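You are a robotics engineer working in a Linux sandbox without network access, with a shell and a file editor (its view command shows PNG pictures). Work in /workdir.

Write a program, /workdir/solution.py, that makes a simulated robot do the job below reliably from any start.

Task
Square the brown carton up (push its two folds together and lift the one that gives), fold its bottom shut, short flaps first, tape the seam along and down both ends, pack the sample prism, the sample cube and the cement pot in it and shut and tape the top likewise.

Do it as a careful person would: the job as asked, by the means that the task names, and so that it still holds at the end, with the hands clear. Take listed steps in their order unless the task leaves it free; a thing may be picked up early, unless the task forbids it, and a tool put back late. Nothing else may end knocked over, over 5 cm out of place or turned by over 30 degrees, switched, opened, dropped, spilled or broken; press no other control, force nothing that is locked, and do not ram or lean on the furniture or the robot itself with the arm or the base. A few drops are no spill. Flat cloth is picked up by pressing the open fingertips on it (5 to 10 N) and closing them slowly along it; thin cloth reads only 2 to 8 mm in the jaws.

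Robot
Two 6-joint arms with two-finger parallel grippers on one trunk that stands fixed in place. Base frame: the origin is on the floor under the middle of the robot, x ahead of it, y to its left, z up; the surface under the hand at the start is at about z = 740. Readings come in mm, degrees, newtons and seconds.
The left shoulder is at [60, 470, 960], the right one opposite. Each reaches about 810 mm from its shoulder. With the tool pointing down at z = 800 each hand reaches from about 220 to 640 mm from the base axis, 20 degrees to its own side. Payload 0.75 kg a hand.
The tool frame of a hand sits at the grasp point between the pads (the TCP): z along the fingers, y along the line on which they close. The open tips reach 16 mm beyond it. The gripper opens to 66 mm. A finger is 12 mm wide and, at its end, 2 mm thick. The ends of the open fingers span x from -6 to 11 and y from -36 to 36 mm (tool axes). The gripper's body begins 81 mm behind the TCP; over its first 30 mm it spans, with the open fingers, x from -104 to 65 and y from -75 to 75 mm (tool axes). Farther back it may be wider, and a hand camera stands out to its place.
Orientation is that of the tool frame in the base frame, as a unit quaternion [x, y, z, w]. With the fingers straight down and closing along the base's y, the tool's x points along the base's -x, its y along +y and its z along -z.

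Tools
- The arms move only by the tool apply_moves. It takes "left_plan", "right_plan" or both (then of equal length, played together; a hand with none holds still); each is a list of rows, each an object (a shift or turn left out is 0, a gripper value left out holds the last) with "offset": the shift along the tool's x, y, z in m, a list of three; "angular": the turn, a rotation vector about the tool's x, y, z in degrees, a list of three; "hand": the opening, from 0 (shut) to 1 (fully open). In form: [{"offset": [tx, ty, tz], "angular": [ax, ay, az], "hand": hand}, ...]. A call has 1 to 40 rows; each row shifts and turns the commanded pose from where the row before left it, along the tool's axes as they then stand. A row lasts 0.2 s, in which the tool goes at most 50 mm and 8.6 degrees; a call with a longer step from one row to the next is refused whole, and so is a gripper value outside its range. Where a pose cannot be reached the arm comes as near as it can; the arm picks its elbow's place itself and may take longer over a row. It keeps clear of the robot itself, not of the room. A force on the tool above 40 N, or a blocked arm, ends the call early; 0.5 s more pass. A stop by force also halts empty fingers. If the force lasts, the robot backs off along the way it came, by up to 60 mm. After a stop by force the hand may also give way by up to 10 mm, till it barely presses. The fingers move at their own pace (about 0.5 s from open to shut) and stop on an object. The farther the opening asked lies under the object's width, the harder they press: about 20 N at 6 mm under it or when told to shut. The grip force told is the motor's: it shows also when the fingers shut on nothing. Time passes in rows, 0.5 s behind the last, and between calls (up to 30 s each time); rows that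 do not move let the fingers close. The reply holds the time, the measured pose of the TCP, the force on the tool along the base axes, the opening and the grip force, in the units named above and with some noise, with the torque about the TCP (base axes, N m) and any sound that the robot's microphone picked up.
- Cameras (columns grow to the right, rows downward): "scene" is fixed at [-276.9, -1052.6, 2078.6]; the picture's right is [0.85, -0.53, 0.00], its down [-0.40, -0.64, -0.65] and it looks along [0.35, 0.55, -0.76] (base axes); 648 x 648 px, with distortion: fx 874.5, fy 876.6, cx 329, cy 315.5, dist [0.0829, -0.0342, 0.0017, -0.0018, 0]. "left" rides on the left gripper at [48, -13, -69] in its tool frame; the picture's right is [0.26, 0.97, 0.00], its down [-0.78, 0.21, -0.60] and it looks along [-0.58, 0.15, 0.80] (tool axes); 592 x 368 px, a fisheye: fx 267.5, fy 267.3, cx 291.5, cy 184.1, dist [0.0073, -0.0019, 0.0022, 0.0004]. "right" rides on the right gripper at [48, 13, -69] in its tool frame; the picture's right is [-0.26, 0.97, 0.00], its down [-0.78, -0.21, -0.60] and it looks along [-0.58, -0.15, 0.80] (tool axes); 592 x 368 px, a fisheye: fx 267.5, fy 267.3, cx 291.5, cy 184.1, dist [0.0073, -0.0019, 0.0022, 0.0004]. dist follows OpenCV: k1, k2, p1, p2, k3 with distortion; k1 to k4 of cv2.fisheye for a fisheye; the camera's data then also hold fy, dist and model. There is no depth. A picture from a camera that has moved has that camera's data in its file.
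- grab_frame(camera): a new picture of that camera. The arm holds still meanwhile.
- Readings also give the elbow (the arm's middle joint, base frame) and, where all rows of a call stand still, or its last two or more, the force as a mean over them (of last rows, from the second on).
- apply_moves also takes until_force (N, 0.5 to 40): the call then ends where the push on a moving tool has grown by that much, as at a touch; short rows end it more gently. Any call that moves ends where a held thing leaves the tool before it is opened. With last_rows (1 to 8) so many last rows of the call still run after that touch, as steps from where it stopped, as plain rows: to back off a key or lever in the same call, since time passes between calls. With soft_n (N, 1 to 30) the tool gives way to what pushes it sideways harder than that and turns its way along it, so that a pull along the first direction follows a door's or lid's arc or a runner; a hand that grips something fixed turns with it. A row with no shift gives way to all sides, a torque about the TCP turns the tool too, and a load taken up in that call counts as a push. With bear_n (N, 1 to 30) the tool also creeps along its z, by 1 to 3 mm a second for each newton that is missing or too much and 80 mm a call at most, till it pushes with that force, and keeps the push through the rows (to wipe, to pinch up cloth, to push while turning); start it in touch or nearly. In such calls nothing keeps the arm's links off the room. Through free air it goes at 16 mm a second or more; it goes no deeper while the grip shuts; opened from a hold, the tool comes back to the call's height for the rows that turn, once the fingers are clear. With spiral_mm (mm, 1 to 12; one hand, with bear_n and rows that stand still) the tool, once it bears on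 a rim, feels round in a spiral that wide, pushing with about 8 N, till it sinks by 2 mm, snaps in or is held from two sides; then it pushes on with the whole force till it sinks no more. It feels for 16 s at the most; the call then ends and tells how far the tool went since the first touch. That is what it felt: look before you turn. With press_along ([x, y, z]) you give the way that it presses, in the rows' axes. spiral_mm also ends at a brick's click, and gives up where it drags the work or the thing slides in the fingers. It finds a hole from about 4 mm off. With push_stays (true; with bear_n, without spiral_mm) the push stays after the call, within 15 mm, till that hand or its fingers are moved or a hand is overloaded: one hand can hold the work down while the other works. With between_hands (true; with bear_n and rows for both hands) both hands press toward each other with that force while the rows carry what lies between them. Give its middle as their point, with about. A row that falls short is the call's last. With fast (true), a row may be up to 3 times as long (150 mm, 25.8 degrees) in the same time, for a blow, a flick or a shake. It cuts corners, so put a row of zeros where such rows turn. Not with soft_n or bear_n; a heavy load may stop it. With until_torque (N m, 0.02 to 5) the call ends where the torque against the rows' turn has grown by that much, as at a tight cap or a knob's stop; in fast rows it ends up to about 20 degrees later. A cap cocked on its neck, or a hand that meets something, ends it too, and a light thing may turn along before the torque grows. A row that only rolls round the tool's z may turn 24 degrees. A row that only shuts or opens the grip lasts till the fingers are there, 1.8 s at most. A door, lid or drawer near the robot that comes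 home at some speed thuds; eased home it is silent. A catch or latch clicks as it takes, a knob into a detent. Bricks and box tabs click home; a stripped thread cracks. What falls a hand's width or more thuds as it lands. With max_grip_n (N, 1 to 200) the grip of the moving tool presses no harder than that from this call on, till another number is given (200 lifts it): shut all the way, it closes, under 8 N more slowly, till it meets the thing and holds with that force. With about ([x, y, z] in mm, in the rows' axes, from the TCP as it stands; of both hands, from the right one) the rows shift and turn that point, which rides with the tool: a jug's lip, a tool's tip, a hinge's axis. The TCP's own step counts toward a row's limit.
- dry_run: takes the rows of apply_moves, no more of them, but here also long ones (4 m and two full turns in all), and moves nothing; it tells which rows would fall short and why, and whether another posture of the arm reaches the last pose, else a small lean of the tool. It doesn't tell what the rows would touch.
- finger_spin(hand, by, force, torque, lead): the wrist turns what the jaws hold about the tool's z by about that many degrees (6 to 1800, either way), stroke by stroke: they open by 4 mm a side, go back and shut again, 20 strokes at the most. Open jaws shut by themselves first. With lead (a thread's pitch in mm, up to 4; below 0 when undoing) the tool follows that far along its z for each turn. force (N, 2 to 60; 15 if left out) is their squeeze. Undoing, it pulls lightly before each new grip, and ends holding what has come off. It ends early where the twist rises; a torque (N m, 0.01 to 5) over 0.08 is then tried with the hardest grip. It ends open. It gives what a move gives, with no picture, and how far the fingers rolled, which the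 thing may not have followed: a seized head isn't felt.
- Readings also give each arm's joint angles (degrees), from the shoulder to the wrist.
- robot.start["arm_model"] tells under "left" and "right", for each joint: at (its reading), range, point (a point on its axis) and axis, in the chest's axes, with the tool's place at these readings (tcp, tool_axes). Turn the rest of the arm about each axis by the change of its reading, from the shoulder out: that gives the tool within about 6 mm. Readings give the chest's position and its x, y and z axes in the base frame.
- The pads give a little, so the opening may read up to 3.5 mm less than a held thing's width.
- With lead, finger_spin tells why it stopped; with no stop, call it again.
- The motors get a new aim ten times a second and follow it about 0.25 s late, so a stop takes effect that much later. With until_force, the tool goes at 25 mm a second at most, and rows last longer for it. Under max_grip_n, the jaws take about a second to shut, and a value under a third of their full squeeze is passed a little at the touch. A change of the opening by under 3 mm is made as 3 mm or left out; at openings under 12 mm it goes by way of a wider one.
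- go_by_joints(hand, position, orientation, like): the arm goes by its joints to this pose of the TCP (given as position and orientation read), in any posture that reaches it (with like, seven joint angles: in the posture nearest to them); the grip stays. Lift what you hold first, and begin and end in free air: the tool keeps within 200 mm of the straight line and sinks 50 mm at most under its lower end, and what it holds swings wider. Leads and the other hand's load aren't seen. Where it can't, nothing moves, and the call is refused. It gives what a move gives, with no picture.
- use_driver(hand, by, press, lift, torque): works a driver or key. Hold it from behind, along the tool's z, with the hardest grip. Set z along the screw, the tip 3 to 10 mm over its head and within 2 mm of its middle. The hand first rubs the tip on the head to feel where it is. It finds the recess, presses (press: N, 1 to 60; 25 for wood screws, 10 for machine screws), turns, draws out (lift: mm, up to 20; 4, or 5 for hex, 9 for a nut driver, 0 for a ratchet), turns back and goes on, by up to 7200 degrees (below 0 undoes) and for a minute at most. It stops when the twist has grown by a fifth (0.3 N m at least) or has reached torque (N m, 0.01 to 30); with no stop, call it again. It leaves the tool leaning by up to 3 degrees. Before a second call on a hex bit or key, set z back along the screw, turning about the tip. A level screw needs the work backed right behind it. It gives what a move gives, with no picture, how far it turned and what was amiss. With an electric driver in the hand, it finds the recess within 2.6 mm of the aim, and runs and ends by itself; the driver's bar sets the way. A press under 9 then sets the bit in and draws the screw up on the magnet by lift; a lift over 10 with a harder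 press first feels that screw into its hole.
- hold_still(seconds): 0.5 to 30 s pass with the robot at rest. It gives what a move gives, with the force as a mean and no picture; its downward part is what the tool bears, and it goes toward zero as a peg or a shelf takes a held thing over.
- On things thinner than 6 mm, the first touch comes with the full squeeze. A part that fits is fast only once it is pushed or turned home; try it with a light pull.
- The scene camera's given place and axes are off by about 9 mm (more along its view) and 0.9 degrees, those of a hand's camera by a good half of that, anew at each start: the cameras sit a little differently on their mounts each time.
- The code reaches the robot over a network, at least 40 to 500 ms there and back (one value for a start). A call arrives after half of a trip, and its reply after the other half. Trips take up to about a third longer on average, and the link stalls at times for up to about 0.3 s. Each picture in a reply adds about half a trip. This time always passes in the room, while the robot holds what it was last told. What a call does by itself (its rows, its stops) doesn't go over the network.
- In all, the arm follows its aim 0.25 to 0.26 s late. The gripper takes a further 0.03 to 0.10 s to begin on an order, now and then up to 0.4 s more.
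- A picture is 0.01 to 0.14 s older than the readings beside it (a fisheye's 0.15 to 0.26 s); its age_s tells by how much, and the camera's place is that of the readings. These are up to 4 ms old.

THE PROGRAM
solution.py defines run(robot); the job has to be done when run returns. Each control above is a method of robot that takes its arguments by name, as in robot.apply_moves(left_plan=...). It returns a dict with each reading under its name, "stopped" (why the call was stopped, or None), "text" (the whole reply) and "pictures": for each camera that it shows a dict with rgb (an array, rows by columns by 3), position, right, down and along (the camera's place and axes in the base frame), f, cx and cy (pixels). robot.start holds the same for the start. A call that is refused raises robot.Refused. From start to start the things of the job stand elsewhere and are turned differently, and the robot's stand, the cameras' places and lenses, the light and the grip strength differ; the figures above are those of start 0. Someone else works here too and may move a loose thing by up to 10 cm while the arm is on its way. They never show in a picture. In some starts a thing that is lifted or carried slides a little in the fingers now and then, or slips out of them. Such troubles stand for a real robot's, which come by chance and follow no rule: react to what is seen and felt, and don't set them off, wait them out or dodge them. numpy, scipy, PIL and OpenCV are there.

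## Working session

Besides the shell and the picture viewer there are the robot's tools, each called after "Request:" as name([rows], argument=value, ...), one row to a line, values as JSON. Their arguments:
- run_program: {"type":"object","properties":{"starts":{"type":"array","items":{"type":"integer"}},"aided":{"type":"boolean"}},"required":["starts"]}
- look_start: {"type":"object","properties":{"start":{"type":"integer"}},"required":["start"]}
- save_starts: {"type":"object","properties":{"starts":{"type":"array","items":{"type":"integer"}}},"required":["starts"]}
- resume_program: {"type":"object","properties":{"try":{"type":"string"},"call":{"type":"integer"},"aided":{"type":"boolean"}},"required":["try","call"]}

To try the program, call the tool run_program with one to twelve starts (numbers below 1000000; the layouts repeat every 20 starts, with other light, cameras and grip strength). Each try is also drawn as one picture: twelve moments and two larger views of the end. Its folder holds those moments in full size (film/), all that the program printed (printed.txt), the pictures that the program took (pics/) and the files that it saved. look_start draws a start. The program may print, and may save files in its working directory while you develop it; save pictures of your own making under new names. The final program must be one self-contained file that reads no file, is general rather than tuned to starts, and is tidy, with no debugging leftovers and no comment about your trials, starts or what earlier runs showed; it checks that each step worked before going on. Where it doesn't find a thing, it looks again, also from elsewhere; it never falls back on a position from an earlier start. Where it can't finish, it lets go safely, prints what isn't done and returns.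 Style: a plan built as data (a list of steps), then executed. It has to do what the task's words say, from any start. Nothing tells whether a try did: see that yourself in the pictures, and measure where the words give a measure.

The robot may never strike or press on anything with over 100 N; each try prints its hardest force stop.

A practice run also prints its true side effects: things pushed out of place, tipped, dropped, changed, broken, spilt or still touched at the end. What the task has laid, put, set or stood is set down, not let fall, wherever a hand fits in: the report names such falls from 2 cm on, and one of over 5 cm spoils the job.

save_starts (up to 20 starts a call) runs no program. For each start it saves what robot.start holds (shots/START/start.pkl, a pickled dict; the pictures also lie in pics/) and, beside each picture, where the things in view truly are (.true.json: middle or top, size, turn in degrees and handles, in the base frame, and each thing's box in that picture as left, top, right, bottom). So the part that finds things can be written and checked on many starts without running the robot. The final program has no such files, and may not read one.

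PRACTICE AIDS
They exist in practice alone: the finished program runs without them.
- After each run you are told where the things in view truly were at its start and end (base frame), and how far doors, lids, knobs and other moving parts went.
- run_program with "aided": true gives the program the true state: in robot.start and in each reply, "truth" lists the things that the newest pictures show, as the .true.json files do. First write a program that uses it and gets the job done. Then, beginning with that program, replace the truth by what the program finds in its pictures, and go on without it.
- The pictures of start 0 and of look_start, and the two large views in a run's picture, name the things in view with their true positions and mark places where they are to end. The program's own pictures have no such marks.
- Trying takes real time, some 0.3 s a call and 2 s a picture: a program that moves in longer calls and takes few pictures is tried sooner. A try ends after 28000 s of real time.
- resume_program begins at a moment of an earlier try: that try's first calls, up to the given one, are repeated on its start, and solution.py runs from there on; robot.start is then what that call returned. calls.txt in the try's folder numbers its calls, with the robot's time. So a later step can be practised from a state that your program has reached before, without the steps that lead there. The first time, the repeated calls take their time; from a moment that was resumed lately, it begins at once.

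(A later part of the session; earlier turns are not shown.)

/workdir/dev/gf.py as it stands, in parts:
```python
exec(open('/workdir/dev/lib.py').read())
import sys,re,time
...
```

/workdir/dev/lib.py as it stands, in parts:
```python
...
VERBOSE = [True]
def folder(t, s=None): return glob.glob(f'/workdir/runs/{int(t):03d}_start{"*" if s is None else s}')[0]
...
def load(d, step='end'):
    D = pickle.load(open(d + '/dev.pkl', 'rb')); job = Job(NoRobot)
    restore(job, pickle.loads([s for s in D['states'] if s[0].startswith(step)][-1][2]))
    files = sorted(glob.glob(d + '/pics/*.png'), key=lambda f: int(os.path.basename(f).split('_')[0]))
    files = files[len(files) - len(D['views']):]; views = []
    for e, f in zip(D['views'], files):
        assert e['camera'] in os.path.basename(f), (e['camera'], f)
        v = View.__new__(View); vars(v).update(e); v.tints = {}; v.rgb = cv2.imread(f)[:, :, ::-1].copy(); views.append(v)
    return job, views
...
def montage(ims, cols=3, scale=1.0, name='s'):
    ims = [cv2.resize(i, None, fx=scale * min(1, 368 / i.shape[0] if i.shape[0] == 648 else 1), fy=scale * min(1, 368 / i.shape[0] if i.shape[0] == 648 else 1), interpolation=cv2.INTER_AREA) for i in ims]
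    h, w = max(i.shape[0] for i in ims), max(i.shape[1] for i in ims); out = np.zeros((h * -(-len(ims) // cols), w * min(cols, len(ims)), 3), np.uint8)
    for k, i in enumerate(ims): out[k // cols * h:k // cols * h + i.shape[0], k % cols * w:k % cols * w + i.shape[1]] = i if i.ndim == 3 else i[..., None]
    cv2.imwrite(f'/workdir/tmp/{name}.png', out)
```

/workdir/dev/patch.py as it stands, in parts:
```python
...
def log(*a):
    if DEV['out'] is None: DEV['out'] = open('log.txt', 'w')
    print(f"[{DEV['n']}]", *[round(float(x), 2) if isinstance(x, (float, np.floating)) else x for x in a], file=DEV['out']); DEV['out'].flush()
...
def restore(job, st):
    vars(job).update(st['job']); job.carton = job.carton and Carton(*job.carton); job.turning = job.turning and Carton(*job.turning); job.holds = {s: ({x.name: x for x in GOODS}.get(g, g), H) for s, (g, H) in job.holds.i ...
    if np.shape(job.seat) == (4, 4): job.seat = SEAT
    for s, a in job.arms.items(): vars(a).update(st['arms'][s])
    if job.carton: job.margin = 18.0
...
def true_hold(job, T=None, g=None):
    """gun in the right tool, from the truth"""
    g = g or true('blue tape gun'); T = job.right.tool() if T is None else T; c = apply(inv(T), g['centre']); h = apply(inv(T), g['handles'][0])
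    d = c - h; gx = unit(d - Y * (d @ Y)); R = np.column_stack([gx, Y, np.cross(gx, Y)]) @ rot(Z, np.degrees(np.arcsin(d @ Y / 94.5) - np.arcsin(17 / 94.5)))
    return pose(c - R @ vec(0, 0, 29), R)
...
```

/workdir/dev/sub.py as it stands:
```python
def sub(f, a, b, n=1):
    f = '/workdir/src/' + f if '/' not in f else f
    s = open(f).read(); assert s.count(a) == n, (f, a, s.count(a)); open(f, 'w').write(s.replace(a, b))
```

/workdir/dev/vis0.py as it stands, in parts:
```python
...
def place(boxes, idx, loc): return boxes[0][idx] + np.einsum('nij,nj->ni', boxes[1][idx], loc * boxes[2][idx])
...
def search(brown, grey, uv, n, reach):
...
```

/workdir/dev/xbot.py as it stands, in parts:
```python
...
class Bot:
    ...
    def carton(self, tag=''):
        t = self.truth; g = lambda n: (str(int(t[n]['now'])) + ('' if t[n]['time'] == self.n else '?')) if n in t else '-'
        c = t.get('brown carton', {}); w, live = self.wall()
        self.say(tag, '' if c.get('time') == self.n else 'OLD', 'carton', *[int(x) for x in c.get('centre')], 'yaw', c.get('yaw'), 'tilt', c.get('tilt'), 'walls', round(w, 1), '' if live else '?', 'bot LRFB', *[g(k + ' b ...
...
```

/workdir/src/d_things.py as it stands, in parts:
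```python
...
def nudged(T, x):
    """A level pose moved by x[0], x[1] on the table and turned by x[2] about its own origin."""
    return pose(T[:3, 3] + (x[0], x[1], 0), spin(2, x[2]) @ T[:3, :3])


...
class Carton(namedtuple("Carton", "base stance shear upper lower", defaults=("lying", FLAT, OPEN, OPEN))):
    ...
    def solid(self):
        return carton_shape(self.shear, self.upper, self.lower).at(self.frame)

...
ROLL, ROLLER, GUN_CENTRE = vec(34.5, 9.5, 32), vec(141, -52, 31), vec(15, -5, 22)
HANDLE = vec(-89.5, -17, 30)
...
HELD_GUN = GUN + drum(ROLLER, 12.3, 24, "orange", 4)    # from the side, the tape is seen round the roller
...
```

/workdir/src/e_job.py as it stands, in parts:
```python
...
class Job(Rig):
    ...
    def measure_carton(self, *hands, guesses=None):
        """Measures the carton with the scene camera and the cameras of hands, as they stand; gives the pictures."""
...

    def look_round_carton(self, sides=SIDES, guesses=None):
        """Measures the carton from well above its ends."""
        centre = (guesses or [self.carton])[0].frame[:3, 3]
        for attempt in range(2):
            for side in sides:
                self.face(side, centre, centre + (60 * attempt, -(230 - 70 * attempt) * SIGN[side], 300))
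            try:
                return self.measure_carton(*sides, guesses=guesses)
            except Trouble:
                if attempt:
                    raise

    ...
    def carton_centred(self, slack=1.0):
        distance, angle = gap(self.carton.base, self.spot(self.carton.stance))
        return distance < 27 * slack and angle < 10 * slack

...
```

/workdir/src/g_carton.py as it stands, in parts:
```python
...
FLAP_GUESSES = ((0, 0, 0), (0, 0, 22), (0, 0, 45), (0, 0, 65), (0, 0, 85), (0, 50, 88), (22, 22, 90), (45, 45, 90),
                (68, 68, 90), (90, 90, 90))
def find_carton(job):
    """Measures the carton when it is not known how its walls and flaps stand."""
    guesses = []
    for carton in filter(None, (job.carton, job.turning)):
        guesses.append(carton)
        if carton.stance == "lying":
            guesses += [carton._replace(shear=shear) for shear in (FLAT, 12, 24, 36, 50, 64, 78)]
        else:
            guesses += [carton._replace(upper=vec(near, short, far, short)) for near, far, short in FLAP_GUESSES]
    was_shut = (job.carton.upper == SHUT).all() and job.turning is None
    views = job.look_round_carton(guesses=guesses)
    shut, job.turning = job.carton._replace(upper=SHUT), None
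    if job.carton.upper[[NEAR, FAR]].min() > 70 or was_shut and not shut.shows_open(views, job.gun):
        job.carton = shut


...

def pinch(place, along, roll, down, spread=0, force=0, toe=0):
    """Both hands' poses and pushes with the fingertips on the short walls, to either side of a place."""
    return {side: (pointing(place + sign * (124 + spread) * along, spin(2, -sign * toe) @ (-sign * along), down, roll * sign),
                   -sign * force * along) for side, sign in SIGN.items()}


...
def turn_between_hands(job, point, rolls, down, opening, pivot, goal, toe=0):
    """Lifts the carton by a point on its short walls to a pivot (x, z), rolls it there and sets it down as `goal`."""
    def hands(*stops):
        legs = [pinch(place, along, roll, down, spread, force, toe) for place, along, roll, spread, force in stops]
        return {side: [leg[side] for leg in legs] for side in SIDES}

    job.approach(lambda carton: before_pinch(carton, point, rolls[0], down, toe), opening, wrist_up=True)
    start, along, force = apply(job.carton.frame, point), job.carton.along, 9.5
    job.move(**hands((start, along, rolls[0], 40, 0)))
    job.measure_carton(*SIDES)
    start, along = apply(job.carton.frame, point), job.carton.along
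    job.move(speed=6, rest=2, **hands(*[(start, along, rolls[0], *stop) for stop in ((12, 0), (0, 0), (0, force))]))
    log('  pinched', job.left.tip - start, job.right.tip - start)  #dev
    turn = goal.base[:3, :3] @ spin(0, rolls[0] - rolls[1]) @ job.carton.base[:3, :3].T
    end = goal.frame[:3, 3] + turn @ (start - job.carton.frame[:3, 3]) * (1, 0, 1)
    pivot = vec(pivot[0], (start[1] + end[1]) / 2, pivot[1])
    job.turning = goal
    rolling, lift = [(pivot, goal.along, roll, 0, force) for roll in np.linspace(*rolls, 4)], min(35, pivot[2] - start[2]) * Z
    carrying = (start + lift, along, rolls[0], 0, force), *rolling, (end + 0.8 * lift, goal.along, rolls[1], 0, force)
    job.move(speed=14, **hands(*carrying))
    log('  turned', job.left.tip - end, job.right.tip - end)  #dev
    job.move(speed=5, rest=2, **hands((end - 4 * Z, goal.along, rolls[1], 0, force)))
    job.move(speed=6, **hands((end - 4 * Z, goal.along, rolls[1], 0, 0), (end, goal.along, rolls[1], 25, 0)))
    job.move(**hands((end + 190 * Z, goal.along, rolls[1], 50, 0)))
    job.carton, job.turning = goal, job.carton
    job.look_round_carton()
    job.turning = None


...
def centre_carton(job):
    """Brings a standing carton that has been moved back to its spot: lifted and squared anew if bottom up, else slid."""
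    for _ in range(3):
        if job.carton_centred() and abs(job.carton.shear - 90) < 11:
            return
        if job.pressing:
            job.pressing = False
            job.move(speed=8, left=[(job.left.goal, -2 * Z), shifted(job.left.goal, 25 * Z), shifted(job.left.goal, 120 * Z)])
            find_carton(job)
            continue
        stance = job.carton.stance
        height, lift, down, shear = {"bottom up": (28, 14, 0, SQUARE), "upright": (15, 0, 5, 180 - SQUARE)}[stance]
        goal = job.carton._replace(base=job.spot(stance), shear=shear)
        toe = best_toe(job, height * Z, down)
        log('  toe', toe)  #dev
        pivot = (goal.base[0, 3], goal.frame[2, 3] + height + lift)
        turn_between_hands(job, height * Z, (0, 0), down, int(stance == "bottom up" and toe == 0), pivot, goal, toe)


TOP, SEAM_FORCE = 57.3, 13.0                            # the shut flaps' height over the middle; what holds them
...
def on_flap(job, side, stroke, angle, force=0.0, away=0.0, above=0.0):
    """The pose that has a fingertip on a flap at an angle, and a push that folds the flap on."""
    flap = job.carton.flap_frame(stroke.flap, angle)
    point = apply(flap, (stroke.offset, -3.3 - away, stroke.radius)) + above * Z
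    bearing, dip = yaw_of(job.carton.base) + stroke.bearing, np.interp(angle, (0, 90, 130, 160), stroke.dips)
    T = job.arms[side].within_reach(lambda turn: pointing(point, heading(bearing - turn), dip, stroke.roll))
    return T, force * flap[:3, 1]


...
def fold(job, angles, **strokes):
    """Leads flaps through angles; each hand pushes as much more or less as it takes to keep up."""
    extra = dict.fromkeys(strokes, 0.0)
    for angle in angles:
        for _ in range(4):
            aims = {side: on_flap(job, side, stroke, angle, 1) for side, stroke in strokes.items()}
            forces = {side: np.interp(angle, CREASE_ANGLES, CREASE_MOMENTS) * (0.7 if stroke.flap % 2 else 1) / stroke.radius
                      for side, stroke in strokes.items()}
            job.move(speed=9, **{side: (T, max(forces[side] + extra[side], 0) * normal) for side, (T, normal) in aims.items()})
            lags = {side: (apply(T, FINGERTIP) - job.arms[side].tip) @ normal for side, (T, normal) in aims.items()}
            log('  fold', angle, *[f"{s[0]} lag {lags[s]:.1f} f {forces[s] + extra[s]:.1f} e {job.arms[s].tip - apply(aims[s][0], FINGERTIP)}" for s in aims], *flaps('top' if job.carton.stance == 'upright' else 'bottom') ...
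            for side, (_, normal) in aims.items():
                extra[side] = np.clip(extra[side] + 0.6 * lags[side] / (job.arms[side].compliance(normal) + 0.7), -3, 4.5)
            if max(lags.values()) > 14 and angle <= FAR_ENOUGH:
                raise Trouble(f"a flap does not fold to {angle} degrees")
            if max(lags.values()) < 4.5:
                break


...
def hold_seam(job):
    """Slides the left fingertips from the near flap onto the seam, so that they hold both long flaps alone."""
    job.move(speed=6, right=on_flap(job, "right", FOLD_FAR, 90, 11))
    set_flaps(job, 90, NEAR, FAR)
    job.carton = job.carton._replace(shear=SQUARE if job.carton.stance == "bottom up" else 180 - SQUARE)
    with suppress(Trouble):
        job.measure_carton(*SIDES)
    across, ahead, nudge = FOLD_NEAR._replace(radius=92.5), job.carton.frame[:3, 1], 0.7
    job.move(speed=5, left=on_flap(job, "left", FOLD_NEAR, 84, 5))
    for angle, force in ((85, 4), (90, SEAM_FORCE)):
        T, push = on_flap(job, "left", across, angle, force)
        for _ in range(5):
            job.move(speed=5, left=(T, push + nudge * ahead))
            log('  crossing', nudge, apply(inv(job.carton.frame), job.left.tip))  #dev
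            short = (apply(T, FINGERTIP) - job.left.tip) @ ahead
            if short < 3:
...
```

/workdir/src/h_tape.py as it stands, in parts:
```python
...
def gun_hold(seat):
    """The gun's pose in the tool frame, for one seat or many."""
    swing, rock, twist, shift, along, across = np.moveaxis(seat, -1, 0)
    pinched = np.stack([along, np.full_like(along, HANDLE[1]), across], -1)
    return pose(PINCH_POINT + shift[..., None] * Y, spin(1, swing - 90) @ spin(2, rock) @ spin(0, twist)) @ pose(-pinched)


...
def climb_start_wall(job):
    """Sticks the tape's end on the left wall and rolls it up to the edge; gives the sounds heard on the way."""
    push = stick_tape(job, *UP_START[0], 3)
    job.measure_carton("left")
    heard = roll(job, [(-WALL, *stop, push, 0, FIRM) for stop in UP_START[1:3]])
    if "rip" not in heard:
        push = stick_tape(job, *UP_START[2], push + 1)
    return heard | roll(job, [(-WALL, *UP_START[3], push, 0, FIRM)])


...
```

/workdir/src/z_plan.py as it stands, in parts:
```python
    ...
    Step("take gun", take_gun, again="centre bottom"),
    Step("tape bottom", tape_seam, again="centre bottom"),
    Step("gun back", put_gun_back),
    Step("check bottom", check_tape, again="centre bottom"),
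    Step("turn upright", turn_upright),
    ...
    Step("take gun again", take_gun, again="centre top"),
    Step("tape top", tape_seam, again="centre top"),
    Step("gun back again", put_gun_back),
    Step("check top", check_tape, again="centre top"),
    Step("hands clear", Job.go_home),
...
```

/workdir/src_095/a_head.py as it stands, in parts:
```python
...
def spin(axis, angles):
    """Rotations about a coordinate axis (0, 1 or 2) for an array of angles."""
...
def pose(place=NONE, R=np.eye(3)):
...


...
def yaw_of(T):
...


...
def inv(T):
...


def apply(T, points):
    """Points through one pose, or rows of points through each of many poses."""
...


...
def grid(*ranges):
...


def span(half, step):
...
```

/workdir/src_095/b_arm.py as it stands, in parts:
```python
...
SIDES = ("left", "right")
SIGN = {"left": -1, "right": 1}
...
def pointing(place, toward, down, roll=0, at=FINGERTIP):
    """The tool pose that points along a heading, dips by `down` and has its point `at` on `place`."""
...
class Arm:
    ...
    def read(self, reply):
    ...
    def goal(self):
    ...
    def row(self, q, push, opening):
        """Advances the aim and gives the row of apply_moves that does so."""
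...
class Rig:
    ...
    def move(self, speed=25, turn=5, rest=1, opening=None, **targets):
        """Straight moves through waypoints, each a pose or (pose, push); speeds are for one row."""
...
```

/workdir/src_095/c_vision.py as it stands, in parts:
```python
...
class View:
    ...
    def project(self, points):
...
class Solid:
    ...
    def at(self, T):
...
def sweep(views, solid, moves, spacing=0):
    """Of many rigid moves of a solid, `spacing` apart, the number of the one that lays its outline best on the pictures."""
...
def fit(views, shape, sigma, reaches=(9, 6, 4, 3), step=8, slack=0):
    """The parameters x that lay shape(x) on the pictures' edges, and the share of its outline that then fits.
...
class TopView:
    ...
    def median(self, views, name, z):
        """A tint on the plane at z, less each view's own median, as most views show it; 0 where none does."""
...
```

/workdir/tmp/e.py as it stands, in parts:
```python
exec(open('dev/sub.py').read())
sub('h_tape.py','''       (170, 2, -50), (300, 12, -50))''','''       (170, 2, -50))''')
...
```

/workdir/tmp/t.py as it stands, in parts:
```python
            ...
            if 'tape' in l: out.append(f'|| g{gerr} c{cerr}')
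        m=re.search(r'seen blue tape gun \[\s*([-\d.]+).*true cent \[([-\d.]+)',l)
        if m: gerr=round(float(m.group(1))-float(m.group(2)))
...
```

```bash
cd /workdir && cat > dev/lateral.py <<'E'
exec(open('dev/lib.py').read())
import sys
VERBOSE[0]=False
def one(d,step):
    D=pickle.load(open(d+'/dev.pkl','rb')); st=[s for s in D['states'] if s[0]==step]
    if not st: return
    job,views=load(d,step); n0=st[-1][1]; C=job.carton
    vs=[v for v in views if v.step==step and v.n>n0]
    pairs=[(a,b) for a,b in zip(vs,vs[1:]) if a.camera=='right' and b.camera=='scene']
    t=pairs[0][0].truth['brown carton']; cerr=C.solid.frames[0 if C.stance!='upright' else 2,0,3]-t['centre'][0]
    out=[]
    for k,(h,s) in enumerate(pairs):
        if k not in (1,2,4,5,6,9,14,17,20,23,28,31): continue
        tool=h.tools['right']; g=s.truth.get('blue tape gun')
        seats=job.seat*(1,0,0,0,1,1)+grid(span(5,1),span(13,1),*[(0,)]*4)
        middle=tool@gun_hold(seats.mean(0))
        h.hiding=np.column_stack([apply(middle,HANDLE+np.linspace(20,-60,5)[:,None]*X),np.full(5,17)])
        for used,least in (([h,s],0.38),([h],0.48)):
            seat=seats[sweep(used,HELD_GUN.at(middle),tool@gun_hold(seats)@inv(middle),1.5)]
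            f=fit(used,lambda x:HELD_GUN.at(tool@gun_hold(seat+x)),(3,4,.3,.5,2,.5),step=4,slack=1)
            if f.share>least: job.seat=seat+f.x; break
        G=tool@gun_hold(job.seat); S=HELD_GUN.at(G)
        moves=pose(grid(span(18,2),span(6,3),span(6,3)))
        m=moves[sweep([s],S,moves,2)][:3,3]
        f2=fit([s],lambda x:S.at(pose(m+x)),(6,3,3),(5,3,2),step=4)
        e=apply(G,ROLLER)[0]-apply(tool@true_hold(job,tool,g),ROLLER)[0]-cerr
        out.append(f'{e:.0f}>{e+(m+f2.x)[0]:.0f}({f2.count},{f2.share*10:.0f})')
    print(d[-7:],step[5:8],np.round(s.T[:2,3]/100).astype(int),' '.join(out),flush=True)
for a in sys.argv[1:]:
    for step in ('tape bottom','tape top')[:1]: one(folder(*a.split(':')),step)
E
(python3 dev/lateral.py 106:20 106:22 106:25 106:27 106:30 106:31 102:26 > tmp/a.txt &  python3 dev/lateral.py 106:21 106:32 106:33 106:36 102:29 102:39 102:23 102:38 > tmp/b.txt; wait); cat tmp/a.txt tmp/b.txt
```

```text
start20 bot [ 0 -3] -12>-12(49,5) -9>-8(26,5) -7>-19(0,0) -6>-20(0,0) -2>-12(0,0) 2>-16(0,0) -8>-7(31,5) -10>-10(26,4) -7>-5(79,7) -2>-5(88,6) -2>-4(107,7) -0>-2(98,7)
start22 bot [ 3 -8] -6>-5(106,8) -4>-4(104,7) -5>-5(106,7) -7>-7(106,7) -5>-5(107,7) -4>-4(122,7) -4>-4(112,8) -6>-5(110,7) -3>-2(98,6) -1>-3(0,0) 1>-16(8,3) 3>-5(22,4)
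start25 bot [ 2 -2] -2>-1(59,7) -4>-2(0,0) -1>-19(0,0) -2>-20(0,0) -4>-6(6,10) -6>6(0,0) -4>-4(52,7) -6>-7(49,7) -4>-4(92,6) -5>-4(140,7) -7>-5(134,7) -2>-1(141,7)
start27 bot [3 2] -1>-1(140,7) 1>1(109,7) 1>2(91,6) 1>1(166,6) 1>1(94,7) 4>4(143,7) -1>0(109,6) 2>2(115,6) 3>3(140,7) 1>2(246,6) -3>-2(159,7) -1>-0(155,6)
start30 bot [ 3 -9] -7>-6(98,8) -6>-5(81,6) -7>-7(98,8) -7>-7(89,8) -7>-6(95,8) -6>-6(110,7) -5>-5(89,7) -5>-5(103,7) -5>-4(96,6) -3>-3(33,8) -3>-21(0,0) -1>-15(5,3)
start31 bot [ -1 -11] -2>1(17,5) -3>-0(57,8) -3>-2(62,8) -5>-3(64,8) -3>-4(72,9) 1>2(64,8) -2>-1(20,7) 1>-1(21,6) 1>1(32,6) -4>-2(62,8) -2>1(81,7) -2>2(90,8)
start26 bot [-2  5] -5>-5(90,7) -7>-5(103,7) -3>-1(106,7) -8>-5(92,7) -12>-8(92,7) -5>-3(90,7) -5>-4(104,7) -6>-2(120,8) -7>-9(141,8) -4>-5(117,7) -6>-3(128,7) -7>-8(175,7)
start21 bot [1 2] -7>-8(89,6) -8>-8(95,7) -7>-8(76,7) -10>-9(73,7) -9>-7(79,7)
start32 bot [  2 -12] -4>-2(109,8) -4>-4(91,7) -4>-4(82,6) -3>-3(86,8) -3>-3(97,8) -3>-3(90,6) -5>-5(103,9) -3>-3(115,9) 0>1(103,6) 0>-0(44,6) -2>-27(7,3) -3>-3(2,1)
start33 bot [ 2 -7] -8>-7(81,7) -7>-6(92,7) -2>-1(74,5) -4>-2(77,6) -3>-2(82,5) -4>-3(95,7) -5>-5(81,7) -6>-4(88,8) -2>-3(33,3) -0>0(5,5) -4>-4(31,4) -1>-2(37,4)
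start36 bot [ 3 -8] -3>-0(119,7) -3>-2(163,6) -4>-3(123,6) -3>-2(115,6) -3>-3(100,6) -2>-2(102,6) -1>-1(95,7) -4>-3(93,6) -2>-2(96,5) -2>-2(91,6) -2>-2(52,7) -3>-2(70,7)
start29 bot [ 2 -8] -9>-9(88,6) -9>-9(75,6) -7>-6(78,6) -6>-6(76,5) -7>-7(74,4) -7>-7(96,7) -5>-4(73,6) -3>-2(109,6) -4>-3(67,6) -4>-4(43,9) -1>-2(69,8) -1>-1(80,7)
start39 bot [  3 -10] -5>-5(120,6) -3>-4(125,6) -3>-3(104,5) -4>-3(130,6) 0>1(191,6) -4>-3(143,7) -3>-3(96,7) -2>-2(83,4) 1>1(59,8) -0>1(81,7) -4>-3(120,7) 0>1(134,7)
start23 bot [2 5] 1>2(126,7) -2>-1(147,7) -1>-1(138,8) -0>-0(130,7) 0>-0(123,7) 1>3(99,6) 3>4(125,6) 1>1(117,6) 4>4(146,5) -3>-2(134,6) -2>-1(135,6) -2>-0(129,5)
start38 bot [ 3 -7] -4>-4(118,8) -5>-4(109,7) -3>-3(99,7) -4>-3(92,6) -4>-3(96,6) -3>-3(116,8) -4>-3(101,8) -1>-1(108,7) 0>1(59,6) -1>-2(69,8) -3>-3(112,8) -4>-4(109,8)
```

```bash
cd /workdir && cat > dev/tapes.py <<'E'
"""tapes.py TRY:START ...  the strips as the check pictures show them, unrolled"""
exec(open('dev/lib.py').read())
import sys
rows=[]
for a in sys.argv[1:]:
    d=folder(*a.split(':')); D=pickle.load(open(d+'/dev.pkl','rb')); names=[s[0] for s in D['states']]
    job,views=load(d); row=[]
    for step in ('check bottom','check top'):
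        if step not in names: continue
        i=len(names)-1-names[::-1].index(step); restore(job,pickle.loads(D['states'][i+1][2])); F=job.carton.frame
        vs=[v for v in views if v.step==step and D['states'][i][1]<v.n<=D['states'][i+1][1]]
        above,right,left=[v for v in vs if v.camera=='right'][0],[v for v in vs if v.camera=='right'][-1],[v for v in vs if v.camera=='left'][-1]
        ys=np.arange(60,-60,-1.); parts=[]
        for v,pts in ((left,[(-123.5,TOP-z) for z in range(70,0,-1)]),(above,[(x,TOP) for x in range(-124,124)]),(right,[(123.5,TOP-z) for z in range(0,70)])):
            P=np.array([[(x,y,z) for x,z in pts] for y in ys]); uv=v.project(apply(F,P.reshape(-1,3))).reshape(len(ys),-1,2).astype(np.float32)
            im=cv2.remap(v.rgb[:,:,::-1],uv[...,0],uv[...,1],cv2.INTER_LINEAR).astype(float); parts.append(np.clip(im*130/np.median(im[...,2]),0,255).astype(np.uint8))
        im=np.hstack(parts); im[60,::6]=(0,255,0); cv2.putText(im,a+' '+step[6:],(75,12),0,.4,(0,255,255),1); row.append(im)
    rows+=row
montage(rows,3,1.15)
E
python3 dev/tapes.py 106:20 106:27 106:22 106:36 106:25 106:33 106:30 106:31 106:32
```

```text
(no output)
```

View /workdir/tmp/s.png

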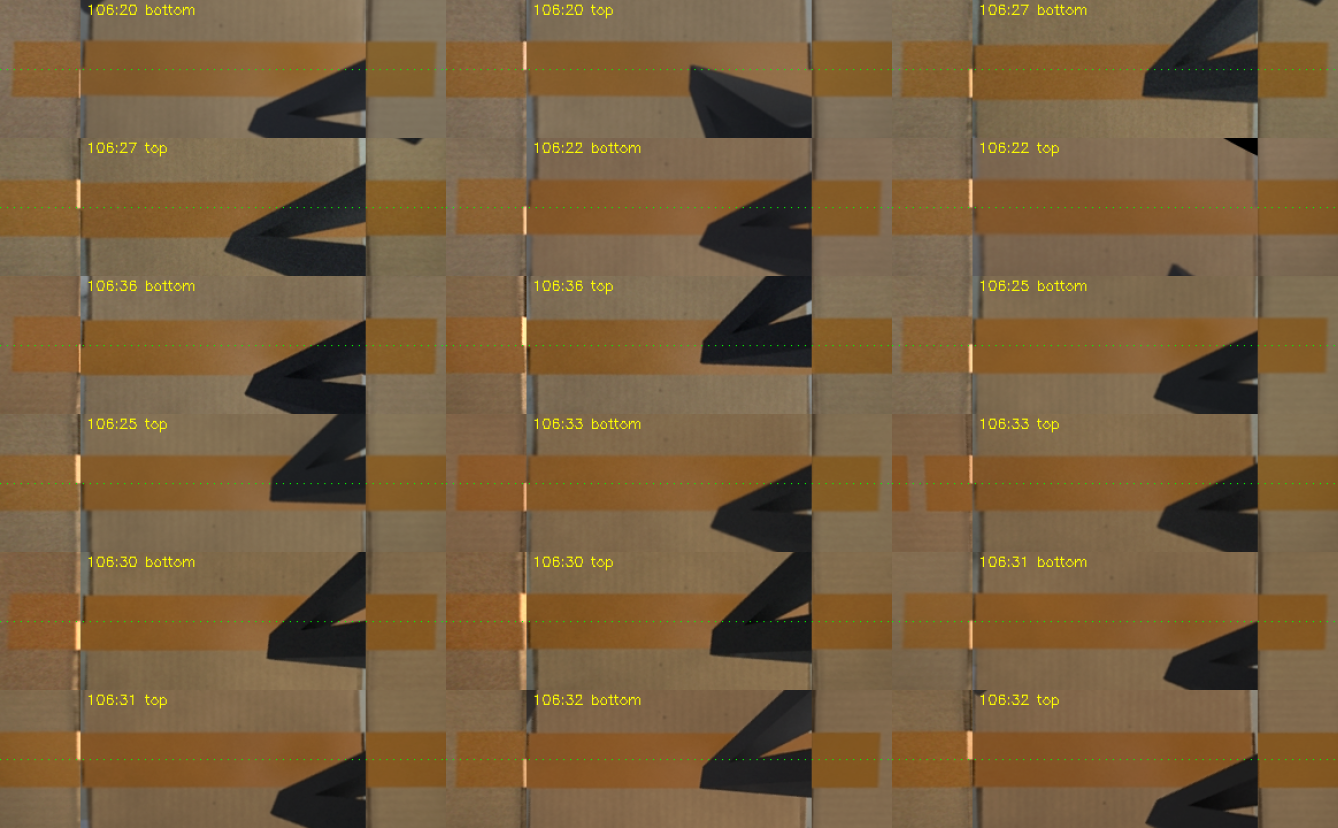

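```bash
cd /workdir && python3 - <<'E'
exec(open('dev/sub.py').read())
sub('src/h_tape.py','''    job.measure_carton("left")
''','''    job.glance_at_carton("left")
''',2)
sub('src/g_carton.py','''    with suppress(Trouble):
        job.measure_carton(*SIDES)
''','''    job.glance_at_carton(*SIDES)
''')
sub('src/e_job.py','''    def look_round_carton(''','''    def glance_at_carton(self, *hands):
        """Measures a carton that a hand holds in its place, if enough of it is in sight."""
        with suppress(Trouble):
            self.measure_carton(*hands)

    def look_round_carton(''')
E
n=$(grep -n "===== stand" runs/106_start34/log.txt | head -1 | cut -d: -f1); sed -n "$n,\$p" runs/106_start34/log.txt | grep -v "raised\|  hold\|(130" | W=230 dev/c | head -52
```

```text
[316] ===== stand clock 497 cpu 90
[331] carton lying [336.5 -129.6] -89.5 shear 76.1 [-3 0 -4 -1] (18,lr,163,0.8) | true [335,-136,742] yaw -90 tilt 0 OLD5 76.6 0 0 0 0
[337] carton lying [336.4 -131.3] -89.7 shear 75.6 [-3 1 -2 0] (18,lr,148,0.8) | true [335,-136,742] yaw -90 tilt 0 76.6 0? 0 0 0
[338] pinched [2.0 124.8 1.5] [2.1 -122.4 -2.4]
[339] turned [-6.8 120.2 27.4] [2.9 -126.7 27.1]
[349] carton bottom up [334.0 -129.2] -85.2 shear 85.4 [0 1 0 -1] (18,lr,417,0.9) | true [247,-132,881] yaw -86 84.6 0 0 0 0
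[349] ===== centre bottom clock 561 cpu 97
[349] ===== shut bottom clock 561 cpu 97
[363] carton bottom up [334.8 -126.8] -85.0 shear 85.4 [0 -1 0 3] (18,lr,154,0.6) | true [247,-132,881] yaw -86 84.6 0 0 0 0
[365] fold 0 l lag 0.4 f 0 e [-0.8 0.3 0.4] r lag 0.2 f 0 e [0.6 -0.1 0.0] 0 0 0 0 [248,-127,881] yaw -85
[366] fold 15 l lag -1.6 f 2.7 e [-1.9 -0.5 -4.0] r lag -2 f 2.6 e [-1.4 1.6 -1.6] -1 4 -1 5 [229,-125,881] yaw -65
[367] fold 30 l lag -0.5 f 3.4 e [-4.2 0.3 -1.6] r lag -3.4 f 3.3 e [-3.6 2.3 -2.7] -1 3 -1 4 [245,-119,881] yaw -55
[368] fold 45 l lag -2.9 f 3.8 e [-3.2 0.9 -5.0] r lag -2.6 f 2.7 e [-3.8 0.3 -3.3] -1 3 -1 3 [254,-116,881] yaw -49
[369] fold 60 l lag -3.2 f 3.5 e [-1.3 2.6 -5.2] r lag -0.8 f 2.3 e [-0.9 -0.3 -1.1] -1 2 -1 3 [260,-116,881] yaw -45
[370] fold 75 l lag -4.4 f 2.9 e [1.4 3.6 -5.5] r lag 0.5 f 2.2 e [1.3 -4.5 -0.7] -1 1 -1 2 [261,-113,881] yaw -44
[371] fold 90 l lag -5.4 f 2.2 e [3.1 3.9 -5.3] r lag 2.3 f 2.5 e [2.3 -3.4 2.3] -1 1 -1 1 [262,-108,881] yaw -44
[372] fold 105 l lag 6.4 f 2.4 e [5.2 2.6 7.2] r lag 15.9 f 3.4 e [5.5 1.0 16.2] -1 1 -1 3 [266,-104,881] yaw -44
[372] TROUBLE a flap does not fold to 105 degrees
[372] ===== centre bottom clock 600 cpu 101
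[373] let go False [-64.9 -0.0 46.9]
[388] carton bottom up [347.0 -120.5] -78.1 shear 78.9 [-8 4 1 3] (18,lr,68,0.1) | true [249,-149,881] yaw -52 52.8 -1 1 -1 1
[388] carton bottom up [347.9 -120.4] -78.4 shear 79.2 [-9 4 1 0] (18,lr,69,0.1) | true [249,-149,881] yaw -52 52.8 -1 1 -1 1
[388] carton bottom up [334.1 -123.9] -72.4 shear 74.2 [-5 22 4 21] (18,lr,68,0.2) | true [249,-149,881] yaw -52 52.8 -1 1 -1 1
[388] carton bottom up [333.2 -124.5] -71.9 shear 74.0 [-5 45 4 45] (18,lr,59,0.1) | true [249,-149,881] yaw -52 52.8 -1 1 -1 1
[388] carton bottom up [332.5 -124.9] -71.5 shear 74.3 [-5 65 4 65] (18,lr,60,0.1) | true [249,-149,881] yaw -52 52.8 -1 1 -1 1
[388] carton bottom up [332.5 -124.9] -71.5 shear 74.3 [-5 85 4 85] (18,lr,60,0.1) | true [249,-149,881] yaw -52 52.8 -1 1 -1 1
[388] carton bottom up [347.7 -120.5] -78.2 shear 79.2 [-8 88 50 88] (18,lr,58,0.1) | true [249,-149,881] yaw -52 52.8 -1 1 -1 1
[388] carton bottom up [323.7 -124.2] -76.0 shear 80.9 [12 90 22 90] (18,lr,48,0.1) | true [249,-149,881] yaw -52 52.8 -1 1 -1 1
[388] carton bottom up [349.3 -117.6] -91.1 shear 91.3 [43 90 45 90] (18,lr,54,0.1) | true [249,-149,881] yaw -52 52.8 -1 1 -1 1
[388] carton bottom up [327.4 -116.9] -91.1 shear 90.3 [69 90 69 90] (18,lr,35,0.1) | true [249,-149,881] yaw -52 52.8 -1 1 -1 1
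[388] carton bottom up [337.2 -118.5] -84.4 shear 85.4 [90 90 90 90] (18,lr,34,0.1) | true [249,-149,881] yaw -52 52.8 -1 1 -1 1
[395] carton bottom up [327.6 -120.5] -79.2 shear 79.7 [-2 2 -4 3] (18,lr,42,0.1) | true [249,-149,881] yaw -52 52.8 -1 1 -1 1
[395] carton bottom up [327.7 -121.2] -77.5 shear 78.2 [-3 1 -4 0] (18,lr,43,0.1) | true [249,-149,881] yaw -52 52.8 -1 1 -1 1
[395] carton bottom up [331.7 -124.6] -71.0 shear 71.7 [-4 22 -1 21] (18,lr,67,0.2) | true [249,-149,881] yaw -52 52.8 -1 1 -1 1
[395] carton bottom up [332.7 -125.6] -69.9 shear 70.9 [-4 45 -1 45] (18,lr,45,0.1) | true [249,-149,881] yaw -52 52.8 -1 1 -1 1
[395] carton bottom up [332.7 -125.5] -69.9 shear 70.7 [-4 65 -1 65] (18,lr,46,0.1) | true [249,-149,881] yaw -52 52.8 -1 1 -1 1
[395] carton bottom up [332.6 -125.5] -69.9 shear 70.8 [-4 85 -1 85] (18,lr,48,0.1) | true [249,-149,881] yaw -52 52.8 -1 1 -1 1
[395] carton bottom up [355.5 -118.7] -84.9 shear 85.3 [2 88 49 88] (18,lr,44,0.1) | true [249,-149,881] yaw -52 52.8 -1 1 -1 1
[395] carton bottom up [366.0 -118.8] -78.7 shear 72.4 [23 90 24 90] (18,lr,64,0.1) | true [249,-149,881] yaw -52 52.8 -1 1 -1 1
[395] carton bottom up [356.2 -118.3] -84.8 shear 84.5 [43 90 44 90] (18,lr,46,0.1) | true [249,-149,881] yaw -52 52.8 -1 1 -1 1
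[395] carton bottom up [358.7 -113.4] -85.8 shear 72.3 [65 90 69 90] (18,lr,52,0.1) | true [249,-149,881] yaw -52 52.8 -1 1 -1 1
[395] carton bottom up [354.8 -118.4] -85.5 shear 85.4 [90 90 90 90] (18,lr,37,0.1) | true [249,-149,881] yaw -52 52.8 -1 1 -1 1
[395] TROUBLE the carton is not to be seen as expected
[395] ===== centre bottom clock 660 cpu 180
[396] let go False [-121.1 48.7 209.0]
[409] carton bottom up [348.7 -120.7] -78.4 shear 79.3 [-8 5 2 3] (18,lr,67,0.1) | true [249,-149,881] yaw -52 52.8 -1 1 -1 1
[409] carton bottom up [350.3 -120.0] -79.7 shear 80.6 [-7 5 1 0] (18,lr,67,0.1) | true [249,-149,881] yaw -52 52.8 -1 1 -1 1
[409] carton bottom up [329.4 -125.5] -72.8 shear 76.5 [0 11 3 20] (18,lr,65,0.1) | true [249,-149,881] yaw -52 52.8 -1 1 -1 1
[409] carton bottom up [328.8 -126.0] -72.2 shear 76.5 [-1 45 2 45] (18,lr,53,0.1) | true [249,-149,881] yaw -52 52.8 -1 1 -1 1
[409] carton bottom up [327.5 -123.6] -75.6 shear 78.8 [-2 65 2 65] (18,lr,44,0.1) | true [249,-149,881] yaw -52 52.8 -1 1 -1 1
[409] carton bottom up [327.5 -124.6] -74.3 shear 78.3 [-1 85 2 85] (18,lr,45,0.1) | true [249,-149,881] yaw -52 52.8 -1 1 -1 1
[409] carton bottom up [350.0 -120.4] -79.2 shear 80.1 [-8 88 50 88] (18,lr,53,0.1) | true [249,-149,881] yaw -52 52.8 -1 1 -1 1
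```

```bash
cd /workdir && cat > tmp/t.py <<'E'
import glob,re,sys,numpy as np
for f in sorted(glob.glob('runs/09[2-9]_*/log.txt')+glob.glob('runs/10*_*/log.txt')):
    L=open(f).read().splitlines(); step=''; out=[]; last=None; ly=None; on=False
    for l in L:
        if '=====' in l: step=l
        m=re.search(r'carton lying .*true .* tilt 0 (OLD\d+ )?([\d.]+)',l)
        if m: ly=m.group(2)
        m=re.search(r'carton bottom up.*\] ([-\d.]+) shear ([\d.]+).*\(18, .*yaw ([-\d.]+) ([\d.]+)',l)
        if m and not out: last=m.groups()
        m=re.search(r'fold (\d+) .* yaw ([-\d.]+)',l)
        if m and 'shut bottom' in step and len(out)<9: out.append(f'{m.group(1)}:{-float(m.group(2)):.0f}')
    if out and last: print(f[5:-8],ly,last,' '.join(out))
E
python3 tmp/t.py | sed "s/'//g"
```

```text
(no output)
```

```bash
cd /workdir && sed -i 's/fold (\\d+) .\* yaw/fold (\\d+) .*yaw/' tmp/t.py && grep -m2 "fold 15\|carton bottom up" runs/106_start33/log.txt | cut -c1-330; grep -m1 "fold 15" runs/106_start33/log.txt
```

```text
[362]   carton bottom up [ 334.87 -131.33] -89.22 shear 88.55 [0 1 0 0] (18, 'lr', 342, 0.87) front wall [ 248. -130.  882.] | true cent [251.0, -130.0, 881.0] yaw -89.0 tilt 90 88.7 0 0 0 0
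[375]   carton bottom up [ 334.98 -130.23] -89.07 shear 89.17 [ 1 -2  0  2] (18, 'lr', 170, 0.93) front wall [ 248. -130.  882.] | true cent [251.0, -130.0, 881.0] yaw -89.0 tilt 90 88.7 0 0 0 0
[378]   fold 15 l lag 0.2 f 2.9 e [ 1.41  1.78 -5.81] r lag 1.4 f 2.9 e [-0.18 -1.86 -1.47] 0 12 0 13 cent [251.0, -130.0, 881.0] yaw -89.0 tilt 90
```

```bash
cd /workdir && cat > tmp/t.py <<'E'
import glob,re,sys,numpy as np
for f in sorted(glob.glob('runs/09[2-9]_*/log.txt')+glob.glob('runs/10*_*/log.txt')):
    L=open(f).read().splitlines(); step=''; out=[]; last=None; ly=None; on=False
    for l in L:
        if '=====' in l: step=l
        m=re.search(r'carton lying .*true .* tilt 0 (OLD\d+ )?([\d.]+)',l)
        if m: ly=m.group(2)
        m=re.search(r'carton bottom up.*\] ([-\d.]+) shear ([\d.]+).*\(18, .*yaw ([-\d.]+) tilt \d+ (?:OLD\d+ )?([\d.]+)',l)
        if m and not out: last=m.groups()
        m=re.search(r'fold (\d+) .*yaw ([-\d.]+)',l)
        if m and 'shut bottom' in step and len(out)<9: out.append(f'{m.group(1)}:{-float(m.group(2)):.0f}')
    if out and last: print(f[5:-8],ly,*last,' '.join(out))
E
python3 tmp/t.py
```

```text
092_start0 75.6 -89.79 90.47 -89.0 88.8 0:89 15:89 30:89 45:89 60:89 75:89 90:89 105:89 120:89
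092_start1 76.3 -87.25 86.78 -88.0 86.7 0:88 15:88 30:88 45:88 60:88 75:88 90:88 105:88 120:88
092_start10 75.9 -86.12 85.01 -86.0 84.9 0:86 15:86 30:86 45:86 60:86 75:86 90:86 105:86 120:86
092_start2 76.6 -89.56 89.97 -90.0 89.5 0:90 15:90 30:90 45:90 60:90 75:90 90:90 105:90 120:90
092_start7 77.6 -86.44 85.6 -87.0 85.9 0:87 15:87 30:87 45:87 60:87 75:87 90:87 105:87 120:87
092_start8 76.9 -88.1 87.43 -88.0 87.7 0:88 15:88 30:88 45:88 60:88 75:88 90:88 105:88 120:88
093_start11 77.0 -86.93 87.71 -86.0 86.1 0:86 15:86 30:86 45:86 60:86 75:87 90:86 105:86 120:86
093_start13 75.5 -88.51 88.45 -89.0 87.9 0:89 15:88 30:88 45:88 60:88 75:88 90:88 105:88 120:88
093_start14 76.9 -86.92 86.56 -87.0 85.9 0:87 15:86 30:86 45:86 60:86 75:86 90:86 105:86 120:86
093_start15 76.7 -86.81 88.13 -87.0 86.1 0:87 15:87 30:87 45:87 60:87 75:87 90:87 105:87 120:87
093_start16 75.3 -89.14 90.04 -89.0 89.0 0:89 15:89 30:89 45:89 60:89 75:89 90:89 105:89 120:89
093_start17 76.5 -89.05 89.4 -89.0 88.9 0:89 15:89 30:89 45:89 60:89 75:89 90:89 105:89 120:89
093_start18 75.7 -87.61 86.64 -87.0 86.3 0:87 15:87 30:87 45:87 60:87 75:87 90:87 105:87 120:87
096_start0 75.2 -90.03 90.38 -89.0 88.8 0:89 15:89 30:89 45:89 60:89 75:89 90:89 105:89 120:89
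100_start0 75.2 -89.09 90.45 -88.0 88.0 0:88 15:89 30:89 45:89 60:89 75:89 90:89 105:89 120:89
102_start23 75.4 -87.11 87.56 -87.0 86.9 0:87 15:87 30:87 45:87 60:87 75:87 90:87 105:87 120:87
102_start24 76.3 -89.52 90.15 -89.0 89.5 0:89 15:89 30:89 45:89 60:89 75:89 90:89 105:89 120:89
102_start25 76.1 -88.75 88.54 -89.0 88.4 0:89 15:89 30:89 45:89 60:89 75:89 90:89 105:89 120:89
102_start26 76.6 -89.64 89.58 -89.0 89.7 0:89 15:89 30:89 45:89 60:89 75:89 90:89 105:89 120:89
102_start28 2.0 -88.34 88.06 -88.0 87.6 0:88 15:88 30:88 45:88 60:88 75:88 90:88 105:88 120:88
102_start29 76.6 -89.88 91.58 -90.0 90.3 0:90 15:91 30:91 45:91 60:91 75:91 90:91 105:91 120:91
102_start32 77.6 -87.22 87.67 -87.0 86.5 0:87 15:87 30:87 45:87 60:87 75:87 90:87 105:87 120:87
102_start35 76.7 -88.16 88.19 -88.0 87.2 0:88 15:88 30:88 45:88 60:88 75:88 90:88 105:88 120:88
102_start38 76.6 -85.97 86.03 -86.0 85.2 0:86 15:86 30:85 45:85 60:86 75:86 90:86 105:86 120:86
102_start39 76.3 -87.71 88.08 -88.0 87.4 0:88 15:88 30:88 45:88 60:88 75:88 90:88 105:88 120:88
106_start20 76.6 -87.6 87.38 -88.0 87.5 0:88 15:88 30:88 45:88 60:88 75:88 90:88 105:88 120:88
106_start21 78.1 -87.57 86.73 -88.0 87.0 0:88 15:88 30:88 45:88 60:88 75:88 90:88 105:88 120:88
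106_start22 76.8 -88.48 88.42 -89.0 88.2 0:89 15:89 30:89 45:89 60:89 75:88 90:88 105:88 120:88
106_start25 76.4 -87.83 87.84 -88.0 87.3 0:88 15:88 30:88 45:88 60:88 75:88 90:88 105:88 120:88
106_start27 77.0 -87.21 86.98 -87.0 86.1 0:87 15:87 30:87 45:87 60:87 75:87 90:87 105:87 120:87
106_start30 75.8 -86.76 86.03 -87.0 85.7 0:87 15:87 30:87 45:87 60:87 75:87 90:87 105:87 120:87
106_start31 76.1 -87.02 86.8 -86.0 86.1 0:86 15:86 30:86 45:86 60:86 75:86 90:86 105:86 120:86
106_start32 77.4 -86.21 86.45 -86.0 85.4 0:86 15:86 30:85 45:85 60:86 75:86 90:86 105:86 120:86
106_start33 76.6 -89.07 89.17 -89.0 88.7 0:89 15:89 30:89 45:89 60:89 75:89 90:89 105:89 120:89
106_start34 76.6 -85.09 85.42 -86.0 84.6 0:85 15:65 30:55 45:49 60:45 75:44 90:44 105:44
106_start35 78.4 -88.13 87.42 -88.0 87.0 0:88 15:88 30:88 45:88 60:88 75:88 90:88 105:88 120:88
106_start36 76.7 -88.08 88.96 -88.0 87.7 0:88 15:88 30:88 45:88 60:88 75:88 90:88 105:88 120:88
```

```bash
cd /workdir && python3 - <<'E'
exec(open('dev/sub.py').read())
sub('src/g_carton.py','''def pinch(place, along, roll, down, spread=0, force=0, toe=0):
    """Both hands' poses and pushes with the fingertips on the short walls, to either side of a place."""
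    return {side: (pointing(place + sign * (124 + spread) * along, spin(2, -sign * toe) @ (-sign * along), down, roll * sign),
                   -sign * force * along) for side, sign in SIGN.items()}
''','''def pinch(place, along, roll, down, spread=0, force=0, skew=0, toe=0):
    """Both hands' poses and pushes with the fingertips on the short walls, to either side of a place."""
    half = (124 + spread) * along + skew * np.cross(along, Z)
    return {side: (pointing(place + sign * half, spin(2, -sign * toe) @ (-sign * along), down, roll * sign), -sign * force * along)
            for side, sign in SIGN.items()}
''')
sub('src/g_carton.py','''        legs = [pinch(place, along, roll, down, spread, force, toe) for place, along, roll, spread, force in stops]
''','''        legs = [pinch(place, along, roll, down, *stop, toe=toe) for place, along, roll, *stop in stops]
''')
sub('src/g_carton.py','''    carrying = (start + lift, along, rolls[0], 0, force), *rolling, (end + 0.8 * lift, goal.along, rolls[1], 0, force)
    job.move(speed=14, **hands(*carrying))
    log('  turned', job.left.tip - end, job.right.tip - end)  #dev
    job.move(speed=5, rest=2, **hands((end - 4 * Z, goal.along, rolls[1], 0, force)))
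    job.move(speed=6, **hands((end - 4 * Z, goal.along, rolls[1], 0, 0), (end, goal.along, rolls[1], 25, 0)))
    job.move(**hands((end + 190 * Z, goal.along, rolls[1], 50, 0)))
''','''    skew = 5.5 * opening                                # open fingers square the tube, against the spring of its creases

    def setting_down(above, spread, push):
        return end + above * Z, goal.along, rolls[1], spread, push, skew

    job.move(speed=14, **hands((start + lift * Z, along, rolls[0], 0, force), *rolling, setting_down(0.8 * lift, 0, force)))
    log('  turned', job.left.tip - end, job.right.tip - end)  #dev
    job.move(speed=5, rest=2, **hands(setting_down(-4, 0, force)))
    job.move(speed=6, **hands(setting_down(-4, 0, 0), setting_down(0, 25, 0)))
    job.move(**hands(setting_down(190, 50, 0)))
''')
sub('src/g_carton.py','''min(35, pivot[2] - start[2]) * Z
''','''min(35, pivot[2] - start[2])
''')
sub('src/g_carton.py','''        if job.carton_centred() and abs(job.carton.shear - 90) < 11:
''','''        if job.carton_centred() and abs(job.carton.shear - 90) < (11 if job.carton.stance == "upright" else 4.2):
''')
sub('src/g_carton.py','''    bearing, dip = yaw_of(job.carton.base) + stroke.bearing, np.interp(angle, (0, 90, 130, 160), stroke.dips)
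''','''    bearing = yaw_of(job.carton.base) + stroke.bearing + (job.carton.shear - 90) * (stroke.flap % 2)
    dip = np.interp(angle, (0, 90, 130, 160), stroke.dips)
''')
sub('src/g_carton.py','''for near, far, short in FLAP_GUESSES]
''','''for near, far, short in FLAP_GUESSES]
        if carton.stance == "bottom up" and carton.upper.max() < 45:
            guesses += [carton._replace(base=nudged(carton.base, (0, 0, skew)), shear=90 - skew) for skew in (-25, 20, 38)]
''')
E
grep -n "pinch(" src/*.py | cut -c1-170; dev/build from 106:34 "centre bottom#1" upset until "take gun"
```

```text
src/g_carton.py:201:def pinch(place, along, roll, down, spread=0, force=0, skew=0, toe=0):
src/g_carton.py:208:def before_pinch(carton, point, roll, down, toe):
src/g_carton.py:209:    poses = pinch(apply(carton.frame, point) * (1, 1, 0) + 975 * Z, carton.along, roll, down, 55, toe=toe)
src/g_carton.py:216:        legs = [pinch(place, along, roll, down, *stop, toe=toe) for place, along, roll, *stop in stops]
src/g_carton.py:219:    job.approach(lambda carton: before_pinch(carton, point, rolls[0], down, toe), opening, wrist_up=True)
src/g_carton.py:261:        pinching = pinch(apply(job.carton.frame, point), job.carton.along, 0, down, 20, toe=toe)
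src/g_carton.py:262:        poses = [*before_pinch(job.carton, point, 0, down, toe).items(), *((side, T) for side, (T, _) in pinching.items())]
runs/106_start34 call 372 centre bottom
```

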